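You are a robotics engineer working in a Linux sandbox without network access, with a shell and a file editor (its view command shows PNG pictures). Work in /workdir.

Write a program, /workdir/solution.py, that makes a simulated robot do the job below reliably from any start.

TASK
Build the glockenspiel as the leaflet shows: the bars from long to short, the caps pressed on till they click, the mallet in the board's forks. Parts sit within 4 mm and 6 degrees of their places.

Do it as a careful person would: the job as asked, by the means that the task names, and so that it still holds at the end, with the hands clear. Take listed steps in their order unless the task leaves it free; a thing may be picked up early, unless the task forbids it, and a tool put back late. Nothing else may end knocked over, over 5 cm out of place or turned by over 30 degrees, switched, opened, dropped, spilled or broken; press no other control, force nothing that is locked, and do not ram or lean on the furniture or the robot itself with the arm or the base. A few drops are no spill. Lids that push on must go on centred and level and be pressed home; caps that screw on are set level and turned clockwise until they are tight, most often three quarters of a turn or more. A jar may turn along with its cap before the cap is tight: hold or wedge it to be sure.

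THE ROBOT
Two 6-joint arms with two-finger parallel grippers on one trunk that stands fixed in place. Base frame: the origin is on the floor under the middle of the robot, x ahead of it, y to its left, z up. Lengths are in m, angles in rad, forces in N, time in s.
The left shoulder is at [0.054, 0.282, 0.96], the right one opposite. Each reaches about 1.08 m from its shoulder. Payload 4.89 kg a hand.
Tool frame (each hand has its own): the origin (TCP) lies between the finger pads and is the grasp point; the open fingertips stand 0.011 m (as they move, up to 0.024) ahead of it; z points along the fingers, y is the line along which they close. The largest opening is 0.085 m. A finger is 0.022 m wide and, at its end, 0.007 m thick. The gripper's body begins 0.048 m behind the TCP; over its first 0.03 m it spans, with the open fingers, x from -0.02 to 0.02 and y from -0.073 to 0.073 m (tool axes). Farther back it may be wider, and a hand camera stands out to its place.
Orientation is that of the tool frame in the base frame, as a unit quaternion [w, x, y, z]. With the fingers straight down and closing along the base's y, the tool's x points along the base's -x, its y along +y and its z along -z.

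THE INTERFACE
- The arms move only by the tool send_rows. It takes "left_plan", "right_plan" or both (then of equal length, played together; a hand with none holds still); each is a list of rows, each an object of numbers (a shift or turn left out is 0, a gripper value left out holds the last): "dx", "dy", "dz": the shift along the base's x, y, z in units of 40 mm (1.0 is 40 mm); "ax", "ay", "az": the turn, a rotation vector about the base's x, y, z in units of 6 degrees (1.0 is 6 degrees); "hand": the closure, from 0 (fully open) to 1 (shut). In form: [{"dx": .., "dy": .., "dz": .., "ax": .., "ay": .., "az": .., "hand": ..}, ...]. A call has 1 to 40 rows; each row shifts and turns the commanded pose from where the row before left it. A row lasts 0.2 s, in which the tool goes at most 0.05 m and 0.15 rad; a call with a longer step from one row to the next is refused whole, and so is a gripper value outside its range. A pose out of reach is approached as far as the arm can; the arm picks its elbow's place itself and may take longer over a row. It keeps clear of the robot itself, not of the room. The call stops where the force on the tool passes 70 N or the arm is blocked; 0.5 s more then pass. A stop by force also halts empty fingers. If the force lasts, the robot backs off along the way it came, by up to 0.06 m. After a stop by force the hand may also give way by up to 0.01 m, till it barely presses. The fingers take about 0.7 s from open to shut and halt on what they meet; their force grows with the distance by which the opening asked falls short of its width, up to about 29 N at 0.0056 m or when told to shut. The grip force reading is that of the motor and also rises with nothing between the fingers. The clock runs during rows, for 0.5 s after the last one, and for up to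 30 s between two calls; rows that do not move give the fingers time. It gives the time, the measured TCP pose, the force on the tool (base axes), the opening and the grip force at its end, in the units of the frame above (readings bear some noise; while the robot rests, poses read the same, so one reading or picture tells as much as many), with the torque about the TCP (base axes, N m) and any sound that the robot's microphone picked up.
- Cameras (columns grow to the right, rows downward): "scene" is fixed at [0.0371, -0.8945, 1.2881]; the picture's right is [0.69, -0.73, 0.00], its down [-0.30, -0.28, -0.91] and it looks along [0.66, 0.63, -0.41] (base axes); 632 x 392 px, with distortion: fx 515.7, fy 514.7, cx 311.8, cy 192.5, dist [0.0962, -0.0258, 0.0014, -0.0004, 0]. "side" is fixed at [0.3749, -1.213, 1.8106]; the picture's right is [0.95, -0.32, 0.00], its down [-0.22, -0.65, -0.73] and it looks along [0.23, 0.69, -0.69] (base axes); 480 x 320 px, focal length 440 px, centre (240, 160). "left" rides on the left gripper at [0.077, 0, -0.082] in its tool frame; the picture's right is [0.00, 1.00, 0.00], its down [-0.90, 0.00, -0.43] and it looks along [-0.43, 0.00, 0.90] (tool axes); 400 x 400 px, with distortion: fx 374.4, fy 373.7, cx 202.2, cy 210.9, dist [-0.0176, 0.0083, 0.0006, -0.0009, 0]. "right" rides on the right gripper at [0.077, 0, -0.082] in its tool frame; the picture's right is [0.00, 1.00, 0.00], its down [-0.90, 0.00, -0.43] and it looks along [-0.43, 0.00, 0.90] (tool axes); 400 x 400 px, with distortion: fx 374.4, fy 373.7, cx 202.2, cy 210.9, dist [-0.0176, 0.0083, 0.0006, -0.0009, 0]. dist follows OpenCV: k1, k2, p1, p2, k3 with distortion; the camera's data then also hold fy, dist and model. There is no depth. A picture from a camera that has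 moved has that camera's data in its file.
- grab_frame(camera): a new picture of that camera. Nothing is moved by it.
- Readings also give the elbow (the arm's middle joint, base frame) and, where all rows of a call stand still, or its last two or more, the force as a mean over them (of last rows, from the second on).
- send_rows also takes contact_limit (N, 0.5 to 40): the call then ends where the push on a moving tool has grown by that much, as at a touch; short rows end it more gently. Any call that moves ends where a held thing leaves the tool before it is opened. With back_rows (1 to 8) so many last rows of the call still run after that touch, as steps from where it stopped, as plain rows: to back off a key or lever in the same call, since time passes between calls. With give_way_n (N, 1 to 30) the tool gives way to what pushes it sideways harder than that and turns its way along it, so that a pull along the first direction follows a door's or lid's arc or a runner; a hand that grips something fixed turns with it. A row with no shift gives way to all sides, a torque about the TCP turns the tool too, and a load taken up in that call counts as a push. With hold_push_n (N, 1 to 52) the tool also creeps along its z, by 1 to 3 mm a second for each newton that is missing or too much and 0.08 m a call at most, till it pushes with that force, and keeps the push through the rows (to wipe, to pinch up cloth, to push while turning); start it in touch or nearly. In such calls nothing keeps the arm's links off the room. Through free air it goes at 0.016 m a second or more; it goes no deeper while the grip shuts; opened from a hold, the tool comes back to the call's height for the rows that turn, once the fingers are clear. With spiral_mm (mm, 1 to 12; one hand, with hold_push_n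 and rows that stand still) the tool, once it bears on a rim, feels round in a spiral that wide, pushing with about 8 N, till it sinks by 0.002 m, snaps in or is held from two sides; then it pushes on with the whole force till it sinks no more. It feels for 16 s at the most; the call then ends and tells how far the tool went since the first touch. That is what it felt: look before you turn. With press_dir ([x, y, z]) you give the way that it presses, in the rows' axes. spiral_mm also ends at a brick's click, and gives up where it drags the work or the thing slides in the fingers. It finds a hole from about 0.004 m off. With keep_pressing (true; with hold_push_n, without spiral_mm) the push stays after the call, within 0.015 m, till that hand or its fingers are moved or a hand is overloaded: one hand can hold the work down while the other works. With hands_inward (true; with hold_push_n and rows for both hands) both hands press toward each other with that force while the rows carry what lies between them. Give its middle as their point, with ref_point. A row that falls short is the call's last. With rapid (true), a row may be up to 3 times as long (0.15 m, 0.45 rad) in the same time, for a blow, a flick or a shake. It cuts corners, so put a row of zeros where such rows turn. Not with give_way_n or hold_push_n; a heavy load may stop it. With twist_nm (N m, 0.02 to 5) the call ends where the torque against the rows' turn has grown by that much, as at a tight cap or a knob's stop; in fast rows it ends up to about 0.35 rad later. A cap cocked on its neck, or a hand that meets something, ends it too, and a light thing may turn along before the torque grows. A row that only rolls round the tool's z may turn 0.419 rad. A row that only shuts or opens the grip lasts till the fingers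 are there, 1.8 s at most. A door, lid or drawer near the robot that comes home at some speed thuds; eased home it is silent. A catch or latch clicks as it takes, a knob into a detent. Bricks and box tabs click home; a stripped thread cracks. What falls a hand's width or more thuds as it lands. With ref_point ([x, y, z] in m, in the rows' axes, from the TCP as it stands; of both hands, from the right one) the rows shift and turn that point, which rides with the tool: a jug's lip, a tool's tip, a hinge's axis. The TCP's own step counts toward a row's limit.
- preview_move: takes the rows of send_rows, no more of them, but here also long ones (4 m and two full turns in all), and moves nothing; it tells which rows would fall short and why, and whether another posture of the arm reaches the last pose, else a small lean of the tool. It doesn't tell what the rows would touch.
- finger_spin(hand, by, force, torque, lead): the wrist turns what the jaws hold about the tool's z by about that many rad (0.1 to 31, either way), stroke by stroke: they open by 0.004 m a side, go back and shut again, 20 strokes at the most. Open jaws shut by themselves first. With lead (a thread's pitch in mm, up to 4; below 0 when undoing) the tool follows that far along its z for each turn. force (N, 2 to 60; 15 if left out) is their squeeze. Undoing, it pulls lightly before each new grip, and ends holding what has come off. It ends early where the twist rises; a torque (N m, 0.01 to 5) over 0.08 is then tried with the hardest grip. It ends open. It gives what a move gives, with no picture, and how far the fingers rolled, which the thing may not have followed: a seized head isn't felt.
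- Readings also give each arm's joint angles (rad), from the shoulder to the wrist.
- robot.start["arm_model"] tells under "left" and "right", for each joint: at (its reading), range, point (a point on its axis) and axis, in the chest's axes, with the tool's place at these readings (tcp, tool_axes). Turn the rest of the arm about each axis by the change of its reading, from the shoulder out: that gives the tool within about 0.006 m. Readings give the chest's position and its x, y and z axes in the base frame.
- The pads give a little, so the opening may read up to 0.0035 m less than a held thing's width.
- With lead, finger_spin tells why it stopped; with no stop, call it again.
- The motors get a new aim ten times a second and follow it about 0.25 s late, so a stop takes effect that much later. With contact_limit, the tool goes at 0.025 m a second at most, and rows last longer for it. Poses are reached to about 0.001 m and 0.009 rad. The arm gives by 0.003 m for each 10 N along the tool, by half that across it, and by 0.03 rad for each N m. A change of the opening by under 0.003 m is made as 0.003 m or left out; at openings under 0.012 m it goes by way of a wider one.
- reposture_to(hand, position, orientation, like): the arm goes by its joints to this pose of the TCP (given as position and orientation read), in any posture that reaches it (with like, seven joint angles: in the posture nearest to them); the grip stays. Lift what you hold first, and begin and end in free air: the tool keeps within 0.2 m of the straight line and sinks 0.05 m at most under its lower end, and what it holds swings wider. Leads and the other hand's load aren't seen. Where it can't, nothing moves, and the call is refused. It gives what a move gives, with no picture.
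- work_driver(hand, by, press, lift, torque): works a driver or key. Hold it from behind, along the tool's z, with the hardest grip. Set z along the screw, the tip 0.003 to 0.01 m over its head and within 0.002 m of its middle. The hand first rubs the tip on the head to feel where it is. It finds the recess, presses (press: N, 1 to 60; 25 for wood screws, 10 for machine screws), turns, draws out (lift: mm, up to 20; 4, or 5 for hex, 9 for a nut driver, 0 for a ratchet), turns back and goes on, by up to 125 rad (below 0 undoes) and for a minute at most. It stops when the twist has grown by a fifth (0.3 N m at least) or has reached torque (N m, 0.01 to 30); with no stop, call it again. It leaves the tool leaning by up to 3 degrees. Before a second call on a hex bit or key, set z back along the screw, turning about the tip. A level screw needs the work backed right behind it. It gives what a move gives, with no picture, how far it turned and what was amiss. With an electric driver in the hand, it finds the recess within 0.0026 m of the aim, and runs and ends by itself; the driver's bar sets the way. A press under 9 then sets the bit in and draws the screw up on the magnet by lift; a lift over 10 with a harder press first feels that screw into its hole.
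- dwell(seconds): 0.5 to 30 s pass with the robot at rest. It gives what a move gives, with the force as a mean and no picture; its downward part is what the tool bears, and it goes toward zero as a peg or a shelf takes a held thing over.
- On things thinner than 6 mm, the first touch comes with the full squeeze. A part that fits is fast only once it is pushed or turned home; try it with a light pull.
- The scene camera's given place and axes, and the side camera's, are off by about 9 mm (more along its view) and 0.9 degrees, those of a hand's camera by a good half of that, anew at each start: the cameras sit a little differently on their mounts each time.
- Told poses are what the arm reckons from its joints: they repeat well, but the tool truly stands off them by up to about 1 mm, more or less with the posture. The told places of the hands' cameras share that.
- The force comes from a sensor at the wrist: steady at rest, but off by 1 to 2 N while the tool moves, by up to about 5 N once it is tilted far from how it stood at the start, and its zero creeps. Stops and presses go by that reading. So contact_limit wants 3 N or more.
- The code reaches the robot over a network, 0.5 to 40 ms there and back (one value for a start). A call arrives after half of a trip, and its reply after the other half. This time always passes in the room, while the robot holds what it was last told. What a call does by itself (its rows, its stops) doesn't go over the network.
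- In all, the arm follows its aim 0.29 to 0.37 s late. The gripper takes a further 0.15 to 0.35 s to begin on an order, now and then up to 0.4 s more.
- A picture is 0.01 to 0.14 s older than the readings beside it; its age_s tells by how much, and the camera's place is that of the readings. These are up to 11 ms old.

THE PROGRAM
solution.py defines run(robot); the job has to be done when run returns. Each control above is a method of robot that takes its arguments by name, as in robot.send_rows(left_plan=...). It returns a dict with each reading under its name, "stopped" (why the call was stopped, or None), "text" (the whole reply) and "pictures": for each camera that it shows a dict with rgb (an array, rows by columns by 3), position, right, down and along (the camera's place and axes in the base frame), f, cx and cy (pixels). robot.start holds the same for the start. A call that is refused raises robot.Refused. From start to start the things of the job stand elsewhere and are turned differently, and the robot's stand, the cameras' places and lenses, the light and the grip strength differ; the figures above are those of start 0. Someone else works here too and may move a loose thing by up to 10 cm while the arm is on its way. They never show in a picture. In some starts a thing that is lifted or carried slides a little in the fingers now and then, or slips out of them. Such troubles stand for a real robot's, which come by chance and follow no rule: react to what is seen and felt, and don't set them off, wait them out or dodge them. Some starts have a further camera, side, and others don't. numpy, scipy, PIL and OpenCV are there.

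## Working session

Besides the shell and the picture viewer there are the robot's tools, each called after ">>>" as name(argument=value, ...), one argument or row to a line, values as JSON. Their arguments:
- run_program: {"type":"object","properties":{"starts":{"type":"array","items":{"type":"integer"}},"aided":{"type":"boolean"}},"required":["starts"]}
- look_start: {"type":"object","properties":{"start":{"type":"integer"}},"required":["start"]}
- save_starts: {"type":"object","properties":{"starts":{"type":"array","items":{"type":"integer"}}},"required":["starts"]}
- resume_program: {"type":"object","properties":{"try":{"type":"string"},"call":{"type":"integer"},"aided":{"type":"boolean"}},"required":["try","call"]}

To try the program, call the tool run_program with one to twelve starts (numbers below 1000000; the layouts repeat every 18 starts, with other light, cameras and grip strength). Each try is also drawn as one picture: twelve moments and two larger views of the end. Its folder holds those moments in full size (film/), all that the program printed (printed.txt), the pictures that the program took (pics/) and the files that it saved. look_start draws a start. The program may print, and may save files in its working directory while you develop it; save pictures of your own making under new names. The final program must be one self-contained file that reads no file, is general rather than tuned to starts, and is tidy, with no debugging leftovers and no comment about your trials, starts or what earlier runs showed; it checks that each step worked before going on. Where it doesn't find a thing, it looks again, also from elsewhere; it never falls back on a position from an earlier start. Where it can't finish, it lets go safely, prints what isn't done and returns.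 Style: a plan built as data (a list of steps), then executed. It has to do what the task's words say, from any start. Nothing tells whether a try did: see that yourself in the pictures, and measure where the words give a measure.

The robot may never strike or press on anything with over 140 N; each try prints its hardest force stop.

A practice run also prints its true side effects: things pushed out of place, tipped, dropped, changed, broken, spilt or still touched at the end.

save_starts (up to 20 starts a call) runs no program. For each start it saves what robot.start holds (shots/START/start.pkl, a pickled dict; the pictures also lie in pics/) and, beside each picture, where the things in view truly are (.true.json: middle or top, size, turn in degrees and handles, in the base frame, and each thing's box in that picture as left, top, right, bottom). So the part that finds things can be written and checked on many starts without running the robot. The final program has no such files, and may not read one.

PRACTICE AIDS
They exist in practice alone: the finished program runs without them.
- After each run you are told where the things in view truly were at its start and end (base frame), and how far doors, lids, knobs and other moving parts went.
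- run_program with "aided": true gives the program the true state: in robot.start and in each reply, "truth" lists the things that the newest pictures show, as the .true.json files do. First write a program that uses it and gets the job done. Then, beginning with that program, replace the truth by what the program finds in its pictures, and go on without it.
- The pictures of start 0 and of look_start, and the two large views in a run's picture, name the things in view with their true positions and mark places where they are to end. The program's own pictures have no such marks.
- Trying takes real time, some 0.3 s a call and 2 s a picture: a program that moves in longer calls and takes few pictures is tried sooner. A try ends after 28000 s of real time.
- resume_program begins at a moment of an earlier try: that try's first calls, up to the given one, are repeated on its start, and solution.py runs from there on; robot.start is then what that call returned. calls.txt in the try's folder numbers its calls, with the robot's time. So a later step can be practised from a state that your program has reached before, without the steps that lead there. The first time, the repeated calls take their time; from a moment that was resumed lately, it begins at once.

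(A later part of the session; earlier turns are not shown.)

```bash
cd /workdir; cat src/a_kit.py src/b_parts.py src/c_vision.py
```

```text
"""Build the glockenspiel: rails on the board, bars on the rails, caps on the pins, mallet in the forks.

Parts are found in the hand cameras' pictures by colour and then measured by fitting their known
outlines to the edges seen. Poses are 4 x 4 matrices in the base frame; lengths are in metres.
"""
from copy import copy
from dataclasses import dataclass, field
from functools import cached_property
from itertools import product

import cv2
import numpy as np
from scipy.spatial.transform import Rotation

MM = 0.001
DEG = np.pi / 180
UP = np.array([0.0, 0.0, 1.0])


# ---------------------------------------------------------------- poses

def pose(place=(0, 0, 0), turn=(0, 0, 0)):
    """The pose with this position and rotation vector."""
    matrix = np.eye(4)
    matrix[:3, :3] = Rotation.from_rotvec(turn).as_matrix()
    matrix[:3, 3] = place
    return matrix


def level(place, yaw=0.0):
    return pose(place, (0, 0, yaw))


def inverse(matrix):
    return np.linalg.inv(matrix)


def apply(matrix, points):
    return np.asarray(points, float) @ matrix[:3, :3].T + matrix[:3, 3]


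def shifted(matrix, shift):
    return pose(shift) @ matrix


def raised(matrix, height):
    return shifted(matrix, height * UP)


def turned(matrix, yaw):
    """The pose, turned about its own z."""
    return matrix @ level((0, 0, 0), yaw)


def turn_of(matrix):
    return Rotation.from_matrix(matrix[:3, :3]).as_rotvec()


def yaw_of(matrix):
    return np.arctan2(matrix[1, 0], matrix[0, 0])


def tilt_of(matrix):
    return np.arccos(np.clip(matrix[2, 2], -1, 1))


def heading(yaw):
    return np.array([np.cos(yaw), np.sin(yaw), 0.0])


def unit(vectors):
    return vectors / np.maximum(np.linalg.norm(vectors, axis=-1, keepdims=True), 1e-12)


def apart(a, b):
    """Distance between two places, seen from above."""
    return np.linalg.norm((np.asarray(a) - b)[..., :2], axis=-1)


# ---------------------------------------------------------------- boxes
# A box is its three ranges in its own frame. The room that a thing takes is a list of (pose, box) pairs.

def corners(box):
    return np.array(list(product(*box)))


def carried(frame, room):
    return [(frame @ place, box) for place, box in room]


def solids(room):
    """Middles, axes (as rows) and half sizes of the boxes."""
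    frames, boxes = map(np.array, zip(*room))
    axes = frames[:, :3, :3].transpose(0, 2, 1)
    return frames[:, :3, 3] + np.einsum("bi,bik->bk", boxes.mean(2), axes), axes, np.ptp(boxes, axis=2) / 2


def gaps(first, second):
    """For each pair of boxes, how far apart they are at least; below zero where they overlap."""
    (middle_a, axes_a, half_a), (middle_b, axes_b, half_b) = solids(first), solids(second)
    axes_a, axes_b = np.broadcast_arrays(axes_a[:, None], axes_b[None])
    crossed = np.cross(axes_a[:, :, :, None], axes_b[:, :, None]).reshape(len(first), len(second), 9, 3)
    axes = unit(np.concatenate([axes_a, axes_b, crossed + 1e-9], axis=2))
    spans = (np.abs(axes @ axes_a.swapaxes(2, 3)) @ half_a[:, None, :, None]
             + np.abs(axes @ axes_b.swapaxes(2, 3)) @ half_b[None, :, :, None])
    return np.max(np.abs(axes @ (middle_b[None] - middle_a[:, None])[..., None]) - spans, axis=(2, 3))


def hidden(points, eye, room):
    """Which of the points the boxes hide from the eye."""
    if not room:
        return np.zeros(len(points), bool)
    middles, axes, halves = solids(room)
    start = np.einsum("bik,bk->bi", axes, eye - middles)[:, None]
    ray = (points - eye) @ axes.swapaxes(1, 2) + 1e-12
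    near, far = (-start - np.sign(ray) * halves[:, None]) / ray, (-start + np.sign(ray) * halves[:, None]) / ray
    return np.any(np.maximum(near.max(2), 0) < np.minimum(far.min(2), 0.995), axis=0)


# ---------------------------------------------------------------- outlines
# An outline gives, for an eye in the part's frame: points on the part's visible edges, the edges'
# directions, the outward directions, and the cue by which such an edge is told in a picture.

EDGE_STEP = 2 * MM


def line(a, b, outward, cue):
    a, b = np.array(a, float), np.array(b, float)
    count = max(2, round(np.linalg.norm(b - a) / EDGE_STEP))
    points = a + (np.arange(count)[:, None] + 0.5) / count * (b - a)
    return points, np.tile(unit(b - a), (count, 1)), np.tile(outward, (count, 1)), cue


def arc(centre, radius, cue, middle=0.0, span=2 * np.pi, axes=((1, 0, 0), (0, 1, 0))):
    count = max(4, round(span * 2.5), round(span * radius / EDGE_STEP))
    angle = middle + ((np.arange(count) + 0.5) / count - 0.5) * span
    outward = np.c_[np.cos(angle), np.sin(angle)] @ axes
    return centre + radius * outward, np.c_[-np.sin(angle), np.cos(angle)] @ axes, outward, cue


@dataclass
class Slab:
    """The silhouette of a flat box with bevelled edges.

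    A side that shows as a strip narrower than `blur` (rad) is left out, as its two edges can't be told apart.
    """
    length: float
    width: float
    bottom: float
    top: float
    cue: str
    bevel: float = 0.0
    blur: float = 0.0

    def edges(self, eye):
        half = np.array([self.length, self.width, 0]) / 2
        inset = np.array([1, 0, 0, 1]) * self.bevel
        height = np.array([self.top, self.top - self.bevel, self.bottom + self.bevel, self.bottom])
        for axis, sign in product((0, 1), (-1, 1)):
            outward, along = sign * np.eye(3)[axis], np.eye(3)[1 - axis] * (half - MM - self.bevel)
            angle = np.arctan2(half[axis] - inset - sign * eye[axis], eye[2] - height)
            outmost = angle.argmax()
            if not 0.002 < angle[outmost] - angle[0] < self.blur:
                middle = outward * (half - inset[outmost]) + UP * height[outmost]
                yield line(middle - along, middle + along, outward, self.cue)


@dataclass
class Disc:
    """A level circle: the mouth of a hole or the top of a peg."""
    centre: tuple
    radius: float
    cue: str = "dark"

    def edges(self, eye):
        yield arc(np.array(self.centre), self.radius, self.cue)


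@dataclass
class Rod:
    """The two flanks of a round rod."""
    a: tuple
    b: tuple
    radius: float
    cue: str

    def edges(self, eye):
        a, b = np.array(self.a), np.array(self.b)
        side = unit(np.cross(b - a, eye - a))
        for outward in (side, -side):
            yield line(a + self.radius * outward, b + self.radius * outward, outward, self.cue)


@dataclass
class Pin:
    """The tapered top of a shiny pin. Its tip counts only where it is seen against the rail's felt."""
    tip: np.ndarray
    felt_top: float
    felt_colour: str

    def edges(self, eye):
        slope = (self.tip - eye) / max(eye[2] - self.tip[2], MM)
        on_felt = abs(slope[1]) * (self.tip[2] - self.felt_top) < 5 * MM
        cue, shoulder = "not " + self.felt_colour if on_felt else "any", self.tip - 3 * MM * UP
        yield from Rod(shoulder - 4 * MM * UP, shoulder, 2 * MM, cue).edges(eye)
        if on_felt and np.hypot(*slope[:2]) > 0.3:
            yield arc(self.tip, MM, cue, np.arctan2(slope[1], slope[0]), 90 * DEG)


@dataclass
class Drum:
    """An upright cylinder with chamfered ends: flanks, near foot and far rim."""
    radius: float
    height: float
    chamfer: float

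    def edges(self, eye):
        near = np.arctan2(eye[1], eye[0])
        low, high = UP * self.chamfer, UP * (self.height - self.chamfer)
        yield from Rod(low, high, self.radius, "dark").edges(eye)
        yield arc(low, self.radius, "dark", near, np.pi)
        yield arc(high, self.radius, "any", near + np.pi, np.pi)


@dataclass
class Ball:
    centre: tuple
    radius: float
    cue: str

    def edges(self, eye):
        sight = unit(eye - self.centre)
        first = unit(np.cross(sight, (0.6, 0.8, 0)))
        yield arc(np.array(self.centre), self.radius, self.cue, axes=(first, np.cross(sight, first)))


@dataclass
class Piece:
    """An outline, less the edges that the given boxes hide."""
    outline: list
    hiders: list

    def edges(self, eye):
        own = [edge for shape in self.outline for edge in shape.edges(eye)]
        for cue in dict.fromkeys(edge[3] for edge in own):
            columns = [np.vstack(column) for column in zip(*(edge[:3] for edge in own if edge[3] == cue))]
            clear = ~hidden(columns[0], eye, self.hiders)
            yield *(column[clear] for column in columns), cue


# ---------------------------------------------------------------- the kit
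# The board's frame has x from the long bars to the short ones and y from the forks to the back.
# Every other part has x along its length. Origins lie in the undersides; the mallet's is on its axis.

BAR_COLOURS = ("red", "orange", "yellow", "green", "teal", "blue", "purple", "pink")
BOARD_TOP, FELT_TOP, BAR_TOP, CAP_TOP = 9.5, 21.5, 5.0, 13.0
BAR_PITCH, BAR_MIDDLE = 32.0, 17.8
RAIL_SPREAD, RAIL_SLANT = 37.5, 3.32 * DEG
PEG_X, FORK_X, FORK_Y = 136.0, 55.0, -95.0
PIN_TOPS = {"red": 38.0, "green": 32.0}
PIN_XS = [(index - 3.5) * BAR_PITCH / np.cos(RAIL_SLANT) for index in range(8)]
HALF_TURNS = (0.0, np.pi)
BALL, STICK_RADIUS = np.array([91 * MM, 0, 0]), 3.5 * MM


def mm(*values):
    return np.array(values, float) * MM


@dataclass
class Patch:
    """The coloured face by which a part is told from above."""
    colour: str
    length: float
    width: float
    height: float


@dataclass
class Hold:
    """How a part is taken: its width between the pads, the heights that they cover, and the choices left."""
    width: float
    low: float
    high: float
    offsets: tuple = (0.0,)
    turns: tuple = HALF_TURNS


@dataclass(eq=False)
class Part:
    """A part of the kit.

    `seat` is its place on the board, `rests` are heights over the table at which it may lie, and
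    `rack` is the boxes of what it lies on at the first of them.
    """
    kind: str
    name: str
    outline: list
    boxes: list
    patch: Patch = None
    hold: Hold = None
    seat: np.ndarray = None
    rests: tuple = (0.0,)
    rack: tuple = ()
    pose: np.ndarray = None
    rack_pose: np.ndarray = None
    fitted: bool = False
    clicked: bool = False

    def room(self, frame=None):
        return [(self.pose if frame is None else frame, box) for box in self.boxes]


def make_board():
    forks = [mm((x - 5, x + 5), (FORK_Y - 9, FORK_Y + 9), (0, 31)) for x in (-FORK_X, FORK_X)]
    return Part("board", "board", [Slab(*mm(310, 225, 0, BOARD_TOP), "warm", bevel=2.3 * MM)],
                [mm((-155, 155), (-112.5, 112.5), (0, BOARD_TOP))] + forks, Patch("wood", *mm(310, 225, BOARD_TOP)))


def make_rail(colour, side):
    """The rail with this felt, at the back (side 1) or the front (side -1)."""
    top = PIN_TOPS[colour]
    outline = [Slab(*mm(254.4, 14.85, 19.8, FELT_TOP), colour)]
    outline += [Disc(mm(x, 0, 20), 4.75 * MM) for x in (-136.2, 136.2)]
    outline += [Pin(mm(x, 0, top), FELT_TOP * MM, colour) for x in PIN_XS]
    boxes = [mm((-147, 147), (-8, 8), (0, FELT_TOP))] + [mm((x - 2, x + 2), (-2, 2), (0, top)) for x in PIN_XS]
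    return Part("rail", f"{colour} rail", outline, boxes, Patch(colour, *mm(254, 16, FELT_TOP)),
                Hold(*mm(16, 7, 20), offsets=mm(0, -30, -60)),
                level(mm(0, BAR_MIDDLE + side * RAIL_SPREAD, BOARD_TOP), -side * RAIL_SLANT), mm(0, BOARD_TOP))


def pin_place(index):
    """Where bar number `index` lies along the board, and how far its holes are from its middle (mm)."""
    x = (index - 3.5) * BAR_PITCH
    return x, RAIL_SPREAD - x * np.tan(RAIL_SLANT)


def make_bar(index):
    colour, length = BAR_COLOURS[index], 159.4 - 6.72 * index
    x, hole = pin_place(index)
    outline = [Slab(*mm(length, 25, 0, BAR_TOP), colour, blur=0.016)]
    outline += [Disc(mm(end * hole, 0, BAR_TOP), 3 * MM) for end in (-1, 1)]
    return Part("bar", f"{colour} bar", outline, [mm((-length / 2, length / 2), (-12.5, 12.5), (0, BAR_TOP))],
                Patch(colour, *mm(length, 25, BAR_TOP)), Hold(*mm(25, -1.5, BAR_TOP), offsets=mm(0, -0.37 * length)),
                level(mm(x, BAR_MIDDLE, BOARD_TOP + FELT_TOP), np.pi / 2), mm(12, 0, BOARD_TOP + FELT_TOP),
                [mm((x - 5, x + 5), (-45, 45), (-12, 0)) for x in (-20, 20)])


def make_cap(index):
    x, hole = pin_place(index)
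    return Part("cap", f"cap {index + 1}", [Drum(*mm(6.5, CAP_TOP, 1.1))], [mm((-6.5, 6.5), (-6.5, 6.5), (0, CAP_TOP))],
                Patch("black", *mm(13, 13, CAP_TOP / 2)), Hold(*mm(13, 3, CAP_TOP), turns=np.arange(24) * 15 * DEG),
                level(mm(x, BAR_MIDDLE + hole, BOARD_TOP + FELT_TOP + BAR_TOP)))


def make_mallet():
    outline = [Ball(BALL, 11 * MM, "red")]
    boxes = [mm((-102, 80), (-3.5, 3.5), (-3.5, 3.5)), mm((80, 102), (-11, 11), (-11, 11))]
    rack = [mm((-70, 70), (-18, 18), (-22, -17))] + [mm((x - 8, x + 8), (-9, 9), (-22, 8)) for x in (-FORK_X, FORK_X)]
    return Part("mallet", "mallet", outline, boxes, Patch("red", *mm(22, 22, 0)), Hold(*mm(7, -6, 6), mm(32, 20), (0.0,)),
                level(mm(0, FORK_Y, 25.7)), mm(21.5, 11), rack)


# ---------------------------------------------------------------- the hand

FULL_OPENING = 85 * MM
PAD_HALF, PAD_LENGTH = 11 * MM, 38 * MM
BODY_BOXES = [mm((-20, 20), (-73, 73), (-78, -48)), mm((-55, 60), (-45, 45), (-170, -68)),
              mm((60, 108), (-18, 18), (-115, -68)), mm((-60, 120), (-70, 70), (-300, -185))]


def tip_reach(opening):
    """How far the fingertips stand ahead of the TCP."""
    return np.interp(opening / MM, (17, 25, 34, 42, 59, 85), (24.0, 23.7, 23.0, 22.0, 19.0, 11.0)) * MM


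def finger_boxes(opening):
    """Boxes (x, y and z ranges in the tool frame) round the pads, their carriers and the links."""
    gap, tip = opening / 2 / MM, tip_reach(opening) / MM
    one_side = [((-11, 11), (gap, gap + 7.5), (tip - 38, tip)),
                ((-8, 8), (gap + 7, gap + 15), (tip - 38, tip - 9)),
                ((-14, 14), (gap, gap + 20), (tip - 55, tip - 36)),
                ((-14, 14), (gap + 15, gap + 45), (tip - 70, tip - 42))]
    return [mm(x, (sign * y[0], sign * y[1]), z) for x, y, z in one_side for sign in (-1, 1)]


def hand_room(opening):
    return [(np.eye(4), box) for box in finger_boxes(opening) + BODY_BOXES]


def stance(yaw, lean=0.0, cant=0.0):
    """The tool's turn with the fingers down, leaning ahead along `yaw` and canted sideways; the camera is behind."""
    return level((0, 0, 0), yaw) @ pose(turn=(cant, 0, 0)) @ pose(turn=(0, np.pi - lean, 0))


# ---------------------------------------------------------------- pictures

# Hue (degrees), its half range, and the saturations over which a pixel comes to count as that colour.
COLOURS = {
    "red": (-2, 13, 0.25, 0.45), "orange": (22, 9, 0.45, 0.62), "yellow": (54, 13, 0.12, 0.28),
    "green": (130, 28, 0.18, 0.32), "teal": (180, 18, 0.2, 0.38), "blue": (222, 16, 0.28, 0.45),
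    "purple": (273, 18, 0.18, 0.32), "pink": (320, 27, 0.07, 0.17), "wood": (36, 19, 0.12, 0.27),
}


def ramp(values, low, high):
    return np.clip((values - low) / (high - low), 0, 1)


def grey_balance(pictures):
    """Channel gains that make the greyish parts of these pictures grey."""
    pixels = np.vstack([picture["rgb"][::3, ::3].reshape(-1, 3) for picture in pictures]).astype(np.float32)
    pixels = pixels[(pixels.min(1) > 50) & (pixels.max(1) < 245)]
    gains = np.ones(3, np.float32)
    for limit in (0.25, 0.15, 0.1):
        scaled = pixels * gains
        grey = pixels[np.ptp(scaled, axis=1) < limit * scaled.max(1)]
        if len(grey):
            middle = np.median(grey / grey.mean(1, keepdims=True), axis=0)
            gains = 1 / middle
    return gains


@dataclass
class Camera:
    """What is learnt about a camera: its true pose relative to the told one, and its colour cast."""
    offset: np.ndarray = field(default_factory=pose)
    gains: np.ndarray = field(default_factory=lambda: np.ones(3, np.float32))


class View:
    """A picture. `free` masks the pixels that nothing close to the lens hides."""

    def __init__(self, picture, camera):
        self.picture, self.camera = picture, camera
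        self.told = told_pose(picture)
        self.focal = np.array([picture["f"], picture.get("fy", picture["f"])])
        self.middle = np.array([picture["cx"], picture["cy"]])
        self.dist = picture.get("dist", np.zeros(5))
        self.free = np.ones(picture["rgb"].shape[:2], np.float32)
        self.cues = {}

    @property
    def pose(self):
        return self.told @ self.camera.offset

    @property
    def eye(self):
        return self.pose[:3, 3]

    def project(self, points):
        """Pixels of points in the base frame; far outside the picture for those not ahead of the lens."""
        local = apply(inverse(self.pose), points)
        flat = np.clip(local[..., :2] / np.maximum(local[..., 2:], 1e-4), -1.2, 1.2)
        x, y = flat[..., 0], flat[..., 1]
        k1, k2, p1, p2, k3 = self.dist
        r2 = x * x + y * y
        radial = 1 + r2 * (k1 + r2 * (k2 + r2 * k3))
        bent = np.stack([x * radial + 2 * p1 * x * y + p2 * (r2 + 2 * x * x),
                         y * radial + p1 * (r2 + 2 * y * y) + 2 * p2 * x * y], -1)
        return bent * self.focal + self.middle

    def rays(self, pixels):
        """Directions in the base frame along which these pixels look."""
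        flat = (pixels - self.middle) / self.focal
        flat /= 1 + self.dist[0] * np.sum(flat ** 2, axis=1, keepdims=True)
        return unit(np.c_[flat, np.ones(len(flat))]) @ self.pose[:3, :3].T

    def behind(self, room):
        """This view, less the pixels that these boxes hide."""
        rows, columns = self.free.shape
        pixels = np.stack(np.meshgrid(np.arange(0.5, columns, 2), np.arange(0.5, rows, 2)), -1)
        mask = hidden(self.eye + self.rays(pixels.reshape(-1, 2)), self.eye, room).reshape(pixels.shape[:2])
        view = copy(self)
        view.free = self.free * (1 - cv2.resize(cv2.dilate(np.uint8(mask), np.ones((3, 3))), (columns, rows)))
        return view

    @cached_property
    def rgb(self):
        return np.float32(self.picture["rgb"]) / 255 * self.camera.gains

    @cached_property
    def linear(self):
        """The picture in linear light, in which blurred edges keep their places."""
        return self.rgb ** 2.2

    @cached_property
    def hsv(self):
        return cv2.split(cv2.cvtColor(cv2.GaussianBlur(self.rgb, (0, 0), 0.7), cv2.COLOR_RGB2HSV))

    def cue(self, name):
        """An image that is higher inside an edge of this kind than outside it."""
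        if name not in self.cues:
            hue, saturation, value = self.hsv
            if name in COLOURS:
                middle, half, low, high = COLOURS[name]
                off = np.abs((hue - middle + 180) % 360 - 180)
                image = ramp(half - off, -4, 4) * ramp(saturation, low, high) * ramp(value, 0.04, 0.1)
            elif name.startswith("not "):
                image = 1 - self.cue(name[4:])
            elif name == "warm":
                red, _, blue = cv2.split(cv2.GaussianBlur(self.rgb, (0, 0), 0.7) + 0.02)
                image = 2.5 * np.log(red / blue)
            elif name == "black":
                around = cv2.medianBlur(np.uint8(np.clip(value, 0, 1) * 255), 61) / 255
                image = ramp(-value / (around + 0.01), -0.75, -0.55) * ramp(-saturation, -0.45, -0.3)
            else:
                image = -1.5 * np.log(value + 0.04)
            self.cues[name] = image.astype(np.float32)
        return self.cues[name]


def told_pose(picture):
    matrix = pose(picture["position"])
    matrix[:3, :3] = Rotation.from_matrix(np.array([picture[k] for k in ("right", "down", "along")]).T).as_matrix()
    return matrix


def sample(image, pixels):
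    """The image's values at a two-dimensional array of pixels; 0 outside it."""
    return cv2.remap(image, pixels.astype(np.float32), None, cv2.INTER_LINEAR)


# ---------------------------------------------------------------- fitting outlines to pictures

def find_edges(view, pixels, normals, cue, reach):
    """How far out along each normal the edge lies (pixels), whether one is there, and whether it could be seen."""
    steps = np.arange(-reach - 2, reach + 2.01, 0.5)
    track = pixels[:, None] + steps[None, :, None] * normals[:, None]
    sideways = normals[:, None, ::-1] * (1, -1)

    def profile(image):
        return sum(sample(image, track + k * sideways) for k in (-1, 0, 1)) / 3

    colour, inside, clear = profile(view.linear), profile(view.cue(cue)), sample(view.free, track) > 0.99
    change = np.linalg.norm(colour[:, 2:] - colour[:, :-2], axis=2)
    strength = change[:, 3:-3]
    contrast, drop = 3.5 * strength / (colour.mean(2)[:, 4:-4] + 0.02), inside[:, 1:-7] - inside[:, 7:-1]
    if cue == "any":
        drop = contrast
    elif cue in COLOURS and reach <= 5:  # glare washes the colour out, but the edge stays
        drop = np.maximum(drop, ramp(colour.min(2)[:, 1:-7], 0.25, 0.4) * np.minimum(contrast, 0.6))
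    steps = steps[4:-4]
    usable = clear[:, :-8] & clear[:, 8:]
    score = usable * np.clip(drop, 0, 1) * strength ** 0.3 * np.exp(-0.5 * (steps / reach) ** 2)
    rows, best = np.arange(len(pixels)), score.argmax(1)
    around = np.arange(-2, 3)
    weights = change[rows[:, None], best[:, None] + 3 + around] ** 3 + 1e-9
    offset = steps[best] + 0.5 * weights @ around / weights.sum(1)
    visible = usable[:, len(steps) // 2]
    return offset, visible & (drop[rows, best] > 0.25) & (score[rows, best] > 0), visible


@dataclass
class Sighting:
    """The edges of one outline that were found in one view."""
    points: np.ndarray
    normals: np.ndarray
    pixels: np.ndarray
    weights: np.ndarray
    visible: float

    def misses(self, view, frame):
        return np.sum((self.pixels - view.project(apply(frame, self.points))) * self.normals, axis=1)

    def hits(self, view, frame):
        """The weights of the edges that lie on the outline, within about a pixel or half a millimetre."""
        half_mm = 0.5 * MM * view.focal[0] / np.linalg.norm(apply(frame, self.points) - view.eye, axis=1)
        return self.weights[np.abs(self.misses(view, frame)) < np.maximum(1.2, half_mm)]

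    def slopes(self, view, frame):
        """How the outline moves across its edges with small moves of the part and of the camera."""
        places = apply(frame, self.points)
        at = view.project(places)
        slope = np.stack([np.sum((view.project(places + 1e-5 * axis) - at) * self.normals, axis=1)
                          for axis in np.eye(3)], axis=1) / 1e-5
        by_part, by_camera = slope @ frame[:3, :3], -slope @ view.pose[:3, :3]
        return (np.c_[by_part, np.cross(self.points, by_part)],
                np.c_[by_camera, np.cross(apply(inverse(view.pose), places), by_camera)])


def sight(view, outline, frame, reach):
    """Seek the outline's edges within `reach` pixels; those with no cue of their own only from close by."""
    eye = apply(inverse(frame), view.eye)
    by_cue = {}
    for shape in outline:
        for *edge, cue in shape.edges(eye):
            if len(edge[0]) and (cue != "any" or reach <= 5):
                by_cue.setdefault(cue, []).append(edge)
    found, visible_weight = [(np.zeros((0, 3)), np.zeros((0, 2)), np.zeros((0, 2)), np.zeros(0))], 0
    for cue, edges in by_cue.items():
        points, directions, outwards = (np.vstack(column) for column in zip(*edges))
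        pixels = view.project(apply(frame, points))
        along = view.project(apply(frame, points + 1e-4 * directions)) - pixels
        outward = view.project(apply(frame, points + 1e-4 * outwards)) - pixels
        normals = unit(along)[:, ::-1] * (1, -1)
        normals *= np.sign(np.sum(normals * outward, axis=1))[:, None]
        offset, there, visible = find_edges(view, pixels, normals, cue, reach)
        weights = np.minimum(1, np.linalg.norm(along, axis=1) * EDGE_STEP / 1e-4 / 5)
        found.append([column[there] for column in (points, normals, pixels + offset[:, None] * normals, weights)])
        visible_weight += weights[visible].sum()
    return Sighting(*(np.concatenate(column) for column in zip(*found)), visible_weight)


def slack(shift, turn):
    """How far a pose may be off along and about its own axes (one standard deviation; mm and degrees)."""
    return np.r_[mm(*shift), np.multiply(turn, DEG)]


def difference(guess, actual):
    between = inverse(guess) @ actual
    return np.r_[between[:3, 3], turn_of(between)]


@dataclass(eq=False)
class Fit:
    """An outline whose pose is to be measured in some views. With a parent, the guess is in the parent's frame."""
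    outline: list
    guess: np.ndarray
    slack: np.ndarray
    views: list
    parent: "Fit" = None
    pose: np.ndarray = None
    count: int = 0
    found: float = 0.0
    visible: float = 0.0

    @property
    def expected(self):
        return self.parent.pose @ self.guess if self.parent else self.guess

    @property
    def off(self):
        return difference(self.expected, self.pose)

    @property
    def support(self):
        """The share of the visible outline along which an edge was found."""
        return self.found / max(1e-9, self.visible)

    def good(self, support=0.72, count=15):
        return self.support >= support and self.count >= count


def in_frame(frame):
    """The matrix that tells a small shift and turn in the axes of this frame."""
    back = inverse(frame)
    return np.block([[back[:3, :3], np.cross(back[:3, 3], back[:3, :3].T).T], [np.zeros((3, 3)), back[:3, :3]]])


CAMERA_SLACK = slack((5, 5, 5), (0.6, 0.6, 0.6))


def solve(fits, reaches=(8, 5, 3, 2), camera=None):
    """Fit the poses, and with them the camera's offset if a camera is given, by robust least squares."""
    size = 6 * len(fits) + 6
    columns = dict(zip([*fits, None], np.arange(size).reshape(-1, 6)))

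    def add(misses, weights, slopes):
        chosen, slope = np.concatenate([columns[fit] for fit in slopes]), np.hstack(list(slopes.values()))
        normal[np.ix_(chosen, chosen)] += slope.T @ (slope * weights[:, None])
        pull[chosen] += slope.T @ (weights * misses)

    for fit in fits:
        fit.pose = fit.expected if fit.pose is None else fit.pose
    for reach in reaches:
        seen = [(fit, view, sight(view, fit.outline, fit.pose, reach)) for fit in fits for view in fit.views]
        for scale in (reach, reach / 2, reach / 3):
            normal, pull = np.zeros((size, size)), np.zeros(size)
            if camera:
                add(-difference(np.eye(4), camera.offset), CAMERA_SLACK ** -2, {None: np.eye(6)})
            else:
                add(np.zeros(6), np.full(6, 1e18), {None: np.eye(6)})
            for fit in fits:
                add(-fit.off, fit.slack ** -2, {fit: np.eye(6), **({fit.parent: -in_frame(fit.guess)} if fit.parent else {})})
            for fit, view, sighting in seen:
                if len(sighting.points):
                    misses = sighting.misses(view, fit.pose)
                    add(misses, sighting.weights / (1 + (misses / scale) ** 2) ** 2,
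                        dict(zip((fit, None), sighting.slopes(view, fit.pose))))
            steps = np.linalg.solve(normal, pull).reshape(-1, 2, 3)
            for fit, step in zip(fits, steps):
                fit.pose = fit.pose @ pose(*step)
            if camera:
                camera.offset = camera.offset @ pose(*steps[-1])
    for fit, view, sighting in seen:
        hits = sighting.hits(view, fit.pose)
        fit.count, fit.found, fit.visible = fit.count + len(hits), fit.found + hits.sum(), fit.visible + sighting.visible
    return fits


def measure(outline, guess, spread, views, reaches=(8, 5, 3, 2)):
    return solve([Fit(outline, guess, spread, views)], reaches)[0]
```

```bash
cd /workdir; cat src/d_finding.py src/e_arms.py src/f_grasps.py
```

```text
# ---------------------------------------------------------------- finding parts

def top_view(views, cue, centre, reach, cell):
    """A level grid round `centre`, and the cue on it as the views show it; near views count most."""
    ticks = np.arange(-reach, reach, cell)
    grid = centre + np.stack([*np.meshgrid(ticks, ticks), np.zeros((len(ticks),) * 2)], -1)
    total, weight = np.zeros((2, *grid.shape[:2]), np.float32)
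    for view in views:
        pixels = view.project(grid)
        share = sample(view.free, pixels) / np.sum((grid - view.eye) ** 2, axis=-1) ** 3
        total += share * sample(view.cue(cue), pixels)
        weight += share
    return grid, total / np.maximum(weight, 1e-3)


def stencil(patch, yaw, cell):
    """Weights that take the mean over a rim round a patch from the mean over the patch."""
    rim = max(6 * MM, patch.width / 12)
    count = int(np.hypot(patch.length / 2 + rim, patch.width / 2 + rim) / cell) + 2
    x, y = np.meshgrid(*[np.arange(-count, count + 1) * cell] * 2)
    along, across = x * np.cos(yaw) + y * np.sin(yaw), y * np.cos(yaw) - x * np.sin(yaw)
    if patch.length == patch.width:
        beyond = np.hypot(x, y) - patch.width / 2
    else:
        beyond = np.maximum(np.abs(along) - patch.length / 2, np.abs(across) - patch.width / 2)
    inner, outer = ramp(-beyond, -cell / 2, cell / 2), (beyond > rim / 3) * (beyond < rim * 4 / 3)
    return np.float32(inner / inner.sum() - outer / outer.sum())


def spot(patch, views, centre, reach, most=3, least=0.25):
    """The poses round `centre`, at its height, at which the patch shows best in the views."""
    cell = np.clip(reach / 230, 1.5 * MM, 3 * MM) if patch.width < 0.1 else 4 * MM
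    grid, image = top_view(views, patch.colour, centre + patch.height * UP, reach, cell)
    best, best_yaw = np.full(image.shape, -1, np.float32), np.zeros(image.shape)
    for yaw in np.arange(0, np.pi, 4 * DEG) if patch.length > patch.width else [0.0]:
        score = cv2.filter2D(image, -1, stencil(patch, yaw, cell), borderType=cv2.BORDER_CONSTANT)
        best_yaw[score > best] = yaw
        best = np.maximum(best, score)
    poses = []
    while len(poses) < most and best.max() > least:
        peak = np.unravel_index(best.argmax(), best.shape)
        poses.append(level(grid[peak] - patch.height * UP, best_yaw[peak]))
        best[apart(grid, grid[peak]) < max(patch.width, patch.length / 4)] = -1
    return poses


def showing(views, place, most=3):
    """The nearest of the views that have this place in their picture, or nearly."""
    views = [view for view in views if np.all(np.abs(view.project(place) - view.middle) < 1.1 * view.middle)]
    return sorted(views, key=lambda view: np.linalg.norm(view.eye - place))[:most]


def aim_stick(fit, swing, tilt=0.0):
    """Swing and tilt a fitted mallet about its ball, by up to so much, to where the stick's two flanks show best."""
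    turns = [(0, pitch, yaw) for yaw in np.arange(-swing, swing, 0.25 * DEG) for pitch in np.arange(-tilt, tilt + 1e-6, DEG / 2)]
    ball, ahead = apply(fit.pose, BALL), Rotation.from_rotvec(turns).apply((1, 0, 0))[:, None] @ fit.pose[:3, :3].T
    axis = ball - np.arange(16, 192, 3)[:, None] * MM * ahead
    score = np.zeros(len(turns))
    for view in fit.views:
        aside = unit(np.cross(ahead, view.eye - ball))
        step = max(0.5 * MM, np.linalg.norm(view.eye - ball) / view.focal[0])
        image = np.log(cv2.GaussianBlur(view.rgb, (0, 0), 0.6) + 0.03)
        contrast = 1.0
        for side in (-1, 1):
            inner, outer = (sample(image, view.project(axis + side * (STICK_RADIUS + out) * aside)) for out in (-step, step))
            contrast *= np.sqrt(np.minimum(np.linalg.norm(outer - inner, axis=2), 0.4))
        score += np.mean(sample(view.cue("wood") * view.free, view.project(axis)) * contrast, axis=1)
    fit.pose = fit.pose @ pose(BALL, turns[score.argmax()]) @ pose(-BALL)


def forks_ahead(board, views):
    """The board's pose, turned half round if its forks are on the other side."""
    def roughness(frame):
        places = apply(frame, mm(*[[(x + dx, FORK_Y + dy, BOARD_TOP) for dx, dy in product(range(-11, 12), repeat=2)]
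                                   for x in (-FORK_X, FORK_X)]))
        values = []
        for view in views:
            pixels = view.project(places)
            clear = sample(view.free, pixels).min(1) > 0.5
            values += list(sample(view.cue("dark"), pixels).std(1)[clear])
        return np.median(values) if values else 0.0

    return max((turned(board, turn) for turn in HALF_TURNS), key=roughness)


def standing_points(first, second):
    """Places of the marks that two views have in common."""
    sift = cv2.SIFT_create(contrastThreshold=0.02)
    marks = [sift.detectAndCompute(cv2.resize(view.picture["rgb"], None, fx=2, fy=2, interpolation=cv2.INTER_CUBIC), None)
             for view in (first, second)]
    if min(len(points) for points, _ in marks) < 10:
        return np.zeros((0, 3))
    pairs = [(a.queryIdx, a.trainIdx) for a, b in cv2.BFMatcher().knnMatch(marks[0][1], marks[1][1], k=2)
             if a.distance < 0.75 * b.distance]
    rays = [view.rays(np.array([points[pair[k]].pt for pair in pairs]).reshape(-1, 2) / 2 - 0.25)
            for k, (view, (points, _)) in enumerate(zip((first, second), marks))]
    across, base = np.cross(*rays), second.eye - first.eye
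    depth = np.sum(np.cross(base, rays[1]) * across, axis=1) / np.sum(across ** 2, axis=1)
    sound = (np.abs(unit(across) @ base) < 3 * MM) & (depth > 0.2) & (depth < 1.0)
    return (first.eye + depth[:, None] * rays[0])[sound]


def leaflet_room(points, table):
    """The room of the sheet on which most of these points lie, down to the table."""
    points = points[points[:, 2] > table + 30 * MM]
    if len(points) < 20:
        return []
    triples = points[np.random.default_rng(0).integers(len(points), size=(200, 3))]
    normals = unit(np.cross(triples[:, 1] - triples[:, 0], triples[:, 2] - triples[:, 0]))
    near = np.abs(np.einsum("tpk,tk->tp", points - triples[:, :1], normals)) < 5 * MM
    sheet = points[near[(near.sum(1) * normals.any(1)).argmax()]]
    normal = np.linalg.svd(sheet - sheet.mean(0), full_matrices=False)[2][2]
    normal *= -np.sign(normal @ (sheet.mean(0) * (1, 1, 0)))
    across = unit(np.cross(UP, normal))
    frame = pose(sheet.mean(0))
    frame[:3, :3] = np.c_[across, np.cross(normal, across), normal]
    low, high = (np.percentile(apply(inverse(frame), sheet), share, axis=0) for share in (0.5, 99.5))
    foot = (table - frame[2, 3]) / frame[2, 1]
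    margin = 20 * MM
    return [(frame, np.array([(low[0] - margin, high[0] + margin), (foot - 0.05, high[1] + margin), (-0.1, 2 * MM)]))]


# ---------------------------------------------------------------- the arms

ROW_SHIFT, ROW_TURN, CALL_ROWS = 40 * MM, 6 * DEG, 40
FLANGE, WRIST_SIDE, WRIST_AHEAD = 0.242, 0.134, 0.1
MOST_STRETCH, MOST_ROLL = 0.808, 160 * DEG
USUAL_TABLE = 0.72  # only where the search begins: each arm measures the table's height for itself


class Trouble(Exception):
    """Something went wrong that another try may mend."""


def between(start, end, share):
    """The pose this share of the way from one pose to another."""
    matrix = pose(turn=share * turn_of(end @ inverse(start))) @ start
    matrix[:3, 3] = start[:3, 3] + share * (end - start)[:3, 3]
    return matrix


def rows_between(start, end, pace):
    """Rows that lead straight from one pose to another; at pace 1 they are as long as is still smooth."""
    shift, turn = (end - start)[:3, 3] / ROW_SHIFT, turn_of(end @ inverse(start)) / ROW_TURN
    count = int(max(np.linalg.norm(shift), np.linalg.norm(turn) / 1.25) / pace) + 1
    return [dict(zip(("dx", "dy", "dz", "ax", "ay", "az"), (np.r_[shift, turn] / count).tolist()))] * count


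class Arm:
    """One arm with its gripper and camera."""

    def __init__(self, robot, side):
        self.robot, self.side, self.reading = robot, side, robot.start
        self.sign = 1 if side == "left" else -1
        self.base = np.add(robot.start["chest position"], robot.start["arm_model"][side]["point"][0])
        self.camera, self.table = Camera(), USUAL_TABLE
        self.snapped = False
        self.mount = inverse(self.tool) @ told_pose(robot.start["pictures"][side])

    def read(self, name):
        return self.reading[f"{self.side}_{name}"]

    @property
    def tool(self):
        return pose(self.read("position"), Rotation.from_quat(np.roll(self.read("orientation"), -1)).as_rotvec())

    @property
    def opening(self):
        return self.read("width")

    def posture(self, tool):
        """How far the arm is stretched, and its wrist rolled, with the tool at this pose."""
        wrist = tool[:3, 3] - FLANGE * tool[:3, 2] - self.base
        swing = np.arctan2(wrist[1], wrist[0]) + self.sign * np.arcsin(min(1, WRIST_SIDE / np.hypot(*wrist[:2])))
        link = unit(np.cross(tool[:3, 2], heading(swing + np.pi / 2)))
        forearm_end = wrist - WRIST_AHEAD * link
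        return np.hypot(forearm_end @ heading(swing), forearm_end[2]), np.arctan2(link @ tool[:3, 1], -link @ tool[:3, 0])

    def reaches(self, tool):
        stretch, roll = self.posture(tool)
        return stretch < MOST_STRETCH and abs(roll) < MOST_ROLL

    def bearing(self, place):
        return np.arctan2(*(place - self.base)[1::-1])

    def send(self, rows, **options):
        """Play the rows; tells why they were stopped, if they were."""
        for first in range(0, len(rows), CALL_ROWS):
            plan = {f"{self.side}_plan": rows[first:first + CALL_ROWS]}
            self.reading = self.robot.send_rows(**plan, **options)
            self.snapped |= any(sound in str(self.reading.get("heard")) for sound in ("snap", "click"))
            if self.reading["stopped"]:
                return self.reading["stopped"]
        return None

    def move(self, *poses, pace=1.0, opening=None, **options):
        """Go straight from pose to pose, setting the opening on the way if one is given."""
        rows = [row for leg in zip((self.tool, *poses), poses) for row in rows_between(*leg, pace)]
        if opening is not None:
            rows[0] = {**rows[0], "hand": 1 - opening / FULL_OPENING}
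        return self.send(rows, **options)

    def grip(self, opening):
        self.send([{"hand": 1 - opening / FULL_OPENING}])

    def look(self):
        picture = self.robot.grab_frame(camera=self.side)["pictures"][self.side]
        return View(picture, self.camera).behind([(self.tool, box) for box in finger_boxes(self.opening)])

    def settle(self, target, points):
        """Go to the target, and anew from above till these points of the tool's frame are right over their places."""
        self.move(target, pace=0.4)
        for _ in range(5):
            if apart(apply(self.tool, points), apply(target, points)).max() < 0.45 * MM:
                return
            aim = between(self.tool, target, 0.7)
            self.move(raised(aim, 8 * MM) @ pose(turn=np.array([0.7, 0.7, 1.2]) * DEG), aim, pace=0.12)

    def parking(self, swing):
        """A pose close to the arm's base and high up, in this direction or farther out."""
        swing = self.sign * max(self.sign * swing, 5 * DEG)
        return shifted(stance(swing), self.base + 0.38 * heading(swing) + 0.17 * UP)

    def viewpoint(self, target, distance, yaw, lean, cant=0.0):
        """The tool pose at which the camera has the target in the clear middle of its picture."""
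        tool = stance(yaw, lean, cant)
        return shifted(tool, target - apply(tool @ self.mount, (0, -0.08 * distance, distance)))


# ---------------------------------------------------------------- choosing a grasp

LEANS = np.arange(0, 46, 5) * DEG
CANTS = np.array([0, -6, 6, -12, 12, -17, 17, -22, 22]) * DEG
SPARES = mm(16, 9)
RELEASE_SPARE = 7 * MM
# A bar is let go this far over its seat, since the fingers are as thick as the gap to the next bar.
DROPS = {"rail": 0.0, "bar": 7.5 * MM, "cap": 0.0, "mallet": 0.5 * MM}


@dataclass
class Grasp:
    """`held` is the part's pose in the tool frame; the turns say which of its like sides is taken and seated."""
    part: Part
    arm: Arm
    held: np.ndarray
    opening: float
    pick_turn: float
    seat_turn: float

    @property
    def load(self):
        return self.part.room(self.held)

    @property
    def pose(self):
        """The held part's pose in the base frame."""
        return self.arm.tool @ self.held


def grip_pose(hold, lean, cant, offset, facing, floor):
    """The tool's pose in a part's frame, with the covered piece of the pads centred on it and the tips over the floor."""
    tool = stance(facing, lean, cant)
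    pad = apply(tool, [(x, 0, tip_reach(hold.width) - back) for x in np.linspace(-PAD_HALF, PAD_HALF, 12)
                       for back in np.linspace(0, PAD_LENGTH, 39)])
    lowest = min(apply(tool, corners(box))[:, 2].min() for box in finger_boxes(hold.width + SPARES[-1]))
    height = max(hold.low - hold.width / 4 * abs(np.sin(cant)) - pad[:, 2].min(), floor + 1.2 * MM - lowest)
    covered = pad[pad[:, 2] + height < max(hold.high, pad[:, 2].min() + height + MM)].mean(0)
    return shifted(tool, (offset - covered[0], -covered[1], height))


def crowding(tool, opening, room):
    """A cost for how near the hand comes to things; infinite if it would touch one."""
    gap = gaps(carried(tool, hand_room(opening)), room).min(0)
    return np.inf if gap.min() < 0.3 * MM else 12 * np.sum(ramp(-gap, -6 * MM, 0) ** 2)


def strain(arm, tool):
    """A cost for how awkward a pose is for the arm; infinite if it is out of reach."""
    stretch, roll = arm.posture(raised(tool, 30 * MM))
    if stretch > MOST_STRETCH or abs(roll) > MOST_ROLL:
        return np.inf
    return 60 * ramp(stretch, 0.77, MOST_STRETCH) ** 2 + 10 * stretch + 4 * roll ** 2


def best_turn(arm, frame, turns, grip, openings, room):
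    """Cost, turn and opening with which the arm gets best at a part that lies at this pose."""
    tools = [turned(frame, turn) @ grip for turn in turns]
    options = [(strain(arm, tool) + 5 * rank, turn, opening, tool)
               for turn, tool in zip(turns, tools) for rank, opening in enumerate(openings)]
    best = np.inf, None, None
    for cost, turn, opening, tool in sorted(options, key=lambda option: option[0]):
        if cost < best[0]:
            best = min(best, (cost + crowding(tool, opening, room), turn, opening), key=lambda option: option[0])
    return best


def ways_to_hold(part):
    """Lean, cant, offset and facing of each way to hold the part, after its cost; the plainest way first."""
    hold = part.hold
    cants = CANTS if part.kind in ("bar", "mallet") else CANTS[:1]
    facings = {np.pi: 0, 0.0: 20} if part.kind == "mallet" else {0.0: 0}  # the camera is best on the ball's side
    ways = []
    for lean, cant, offset, facing in product(LEANS, cants, hold.offsets, facings):
        liked_lean, offset_cost = (15, 0.7) if part.kind == "bar" else (5, 0.2)
        slant = abs(lean / DEG - liked_lean)
        cost = 0.5 * slant + 0.03 * slant ** 2 + 3 * abs(cant) / DEG + offset_cost * abs(offset - hold.offsets[0]) / MM
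        ways.append((cost + facings[facing], (lean, cant, offset, facing)))
    return sorted(ways)


def plan_grasp(part, goal, arms, room):
    """The easiest grasp by which one arm can take the part and bring it to the goal; None if there is none."""
    hold = part.hold
    best_cost, best = np.inf, None
    for (cost, way), arm in product(ways_to_hold(part), arms):
        if cost >= best_cost:
            break
        grip = grip_pose(hold, *way, floor=arm.table - part.pose[2, 3])
        if min(gaps([(grip, box) for box in BODY_BOXES], part.room(np.eye(4))).flat) < 2 * MM:
            continue
        seat_cost, seat_turn, _ = best_turn(arm, raised(goal, DROPS[part.kind]), hold.turns, grip,
                                            [hold.width + RELEASE_SPARE], room)
        if cost + seat_cost < best_cost:
            pick_cost, pick_turn, opening = best_turn(arm, part.pose, hold.turns, grip, hold.width + SPARES, room)
            if cost + seat_cost + pick_cost < best_cost:
                best_cost = cost + seat_cost + pick_cost
                best = Grasp(part, arm, inverse(grip), opening, pick_turn, seat_turn)
    return best


def plan_press(top, arms, room):
    """An arm, and the pose in which its shut fingertips bear on this point."""
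    for lean, arm in product(LEANS, arms):
        tool = stance(arm.bearing(top), lean)
        tool = shifted(tool, top - apply(tool, (0.8 * PAD_HALF * (lean > 0), 0, tip_reach(0))))
        if strain(arm, tool) < 25 and crowding(raised(tool, 3 * MM), 0, room) < np.inf:
            return arm, tool
    raise Trouble("no hand gets at it")
```

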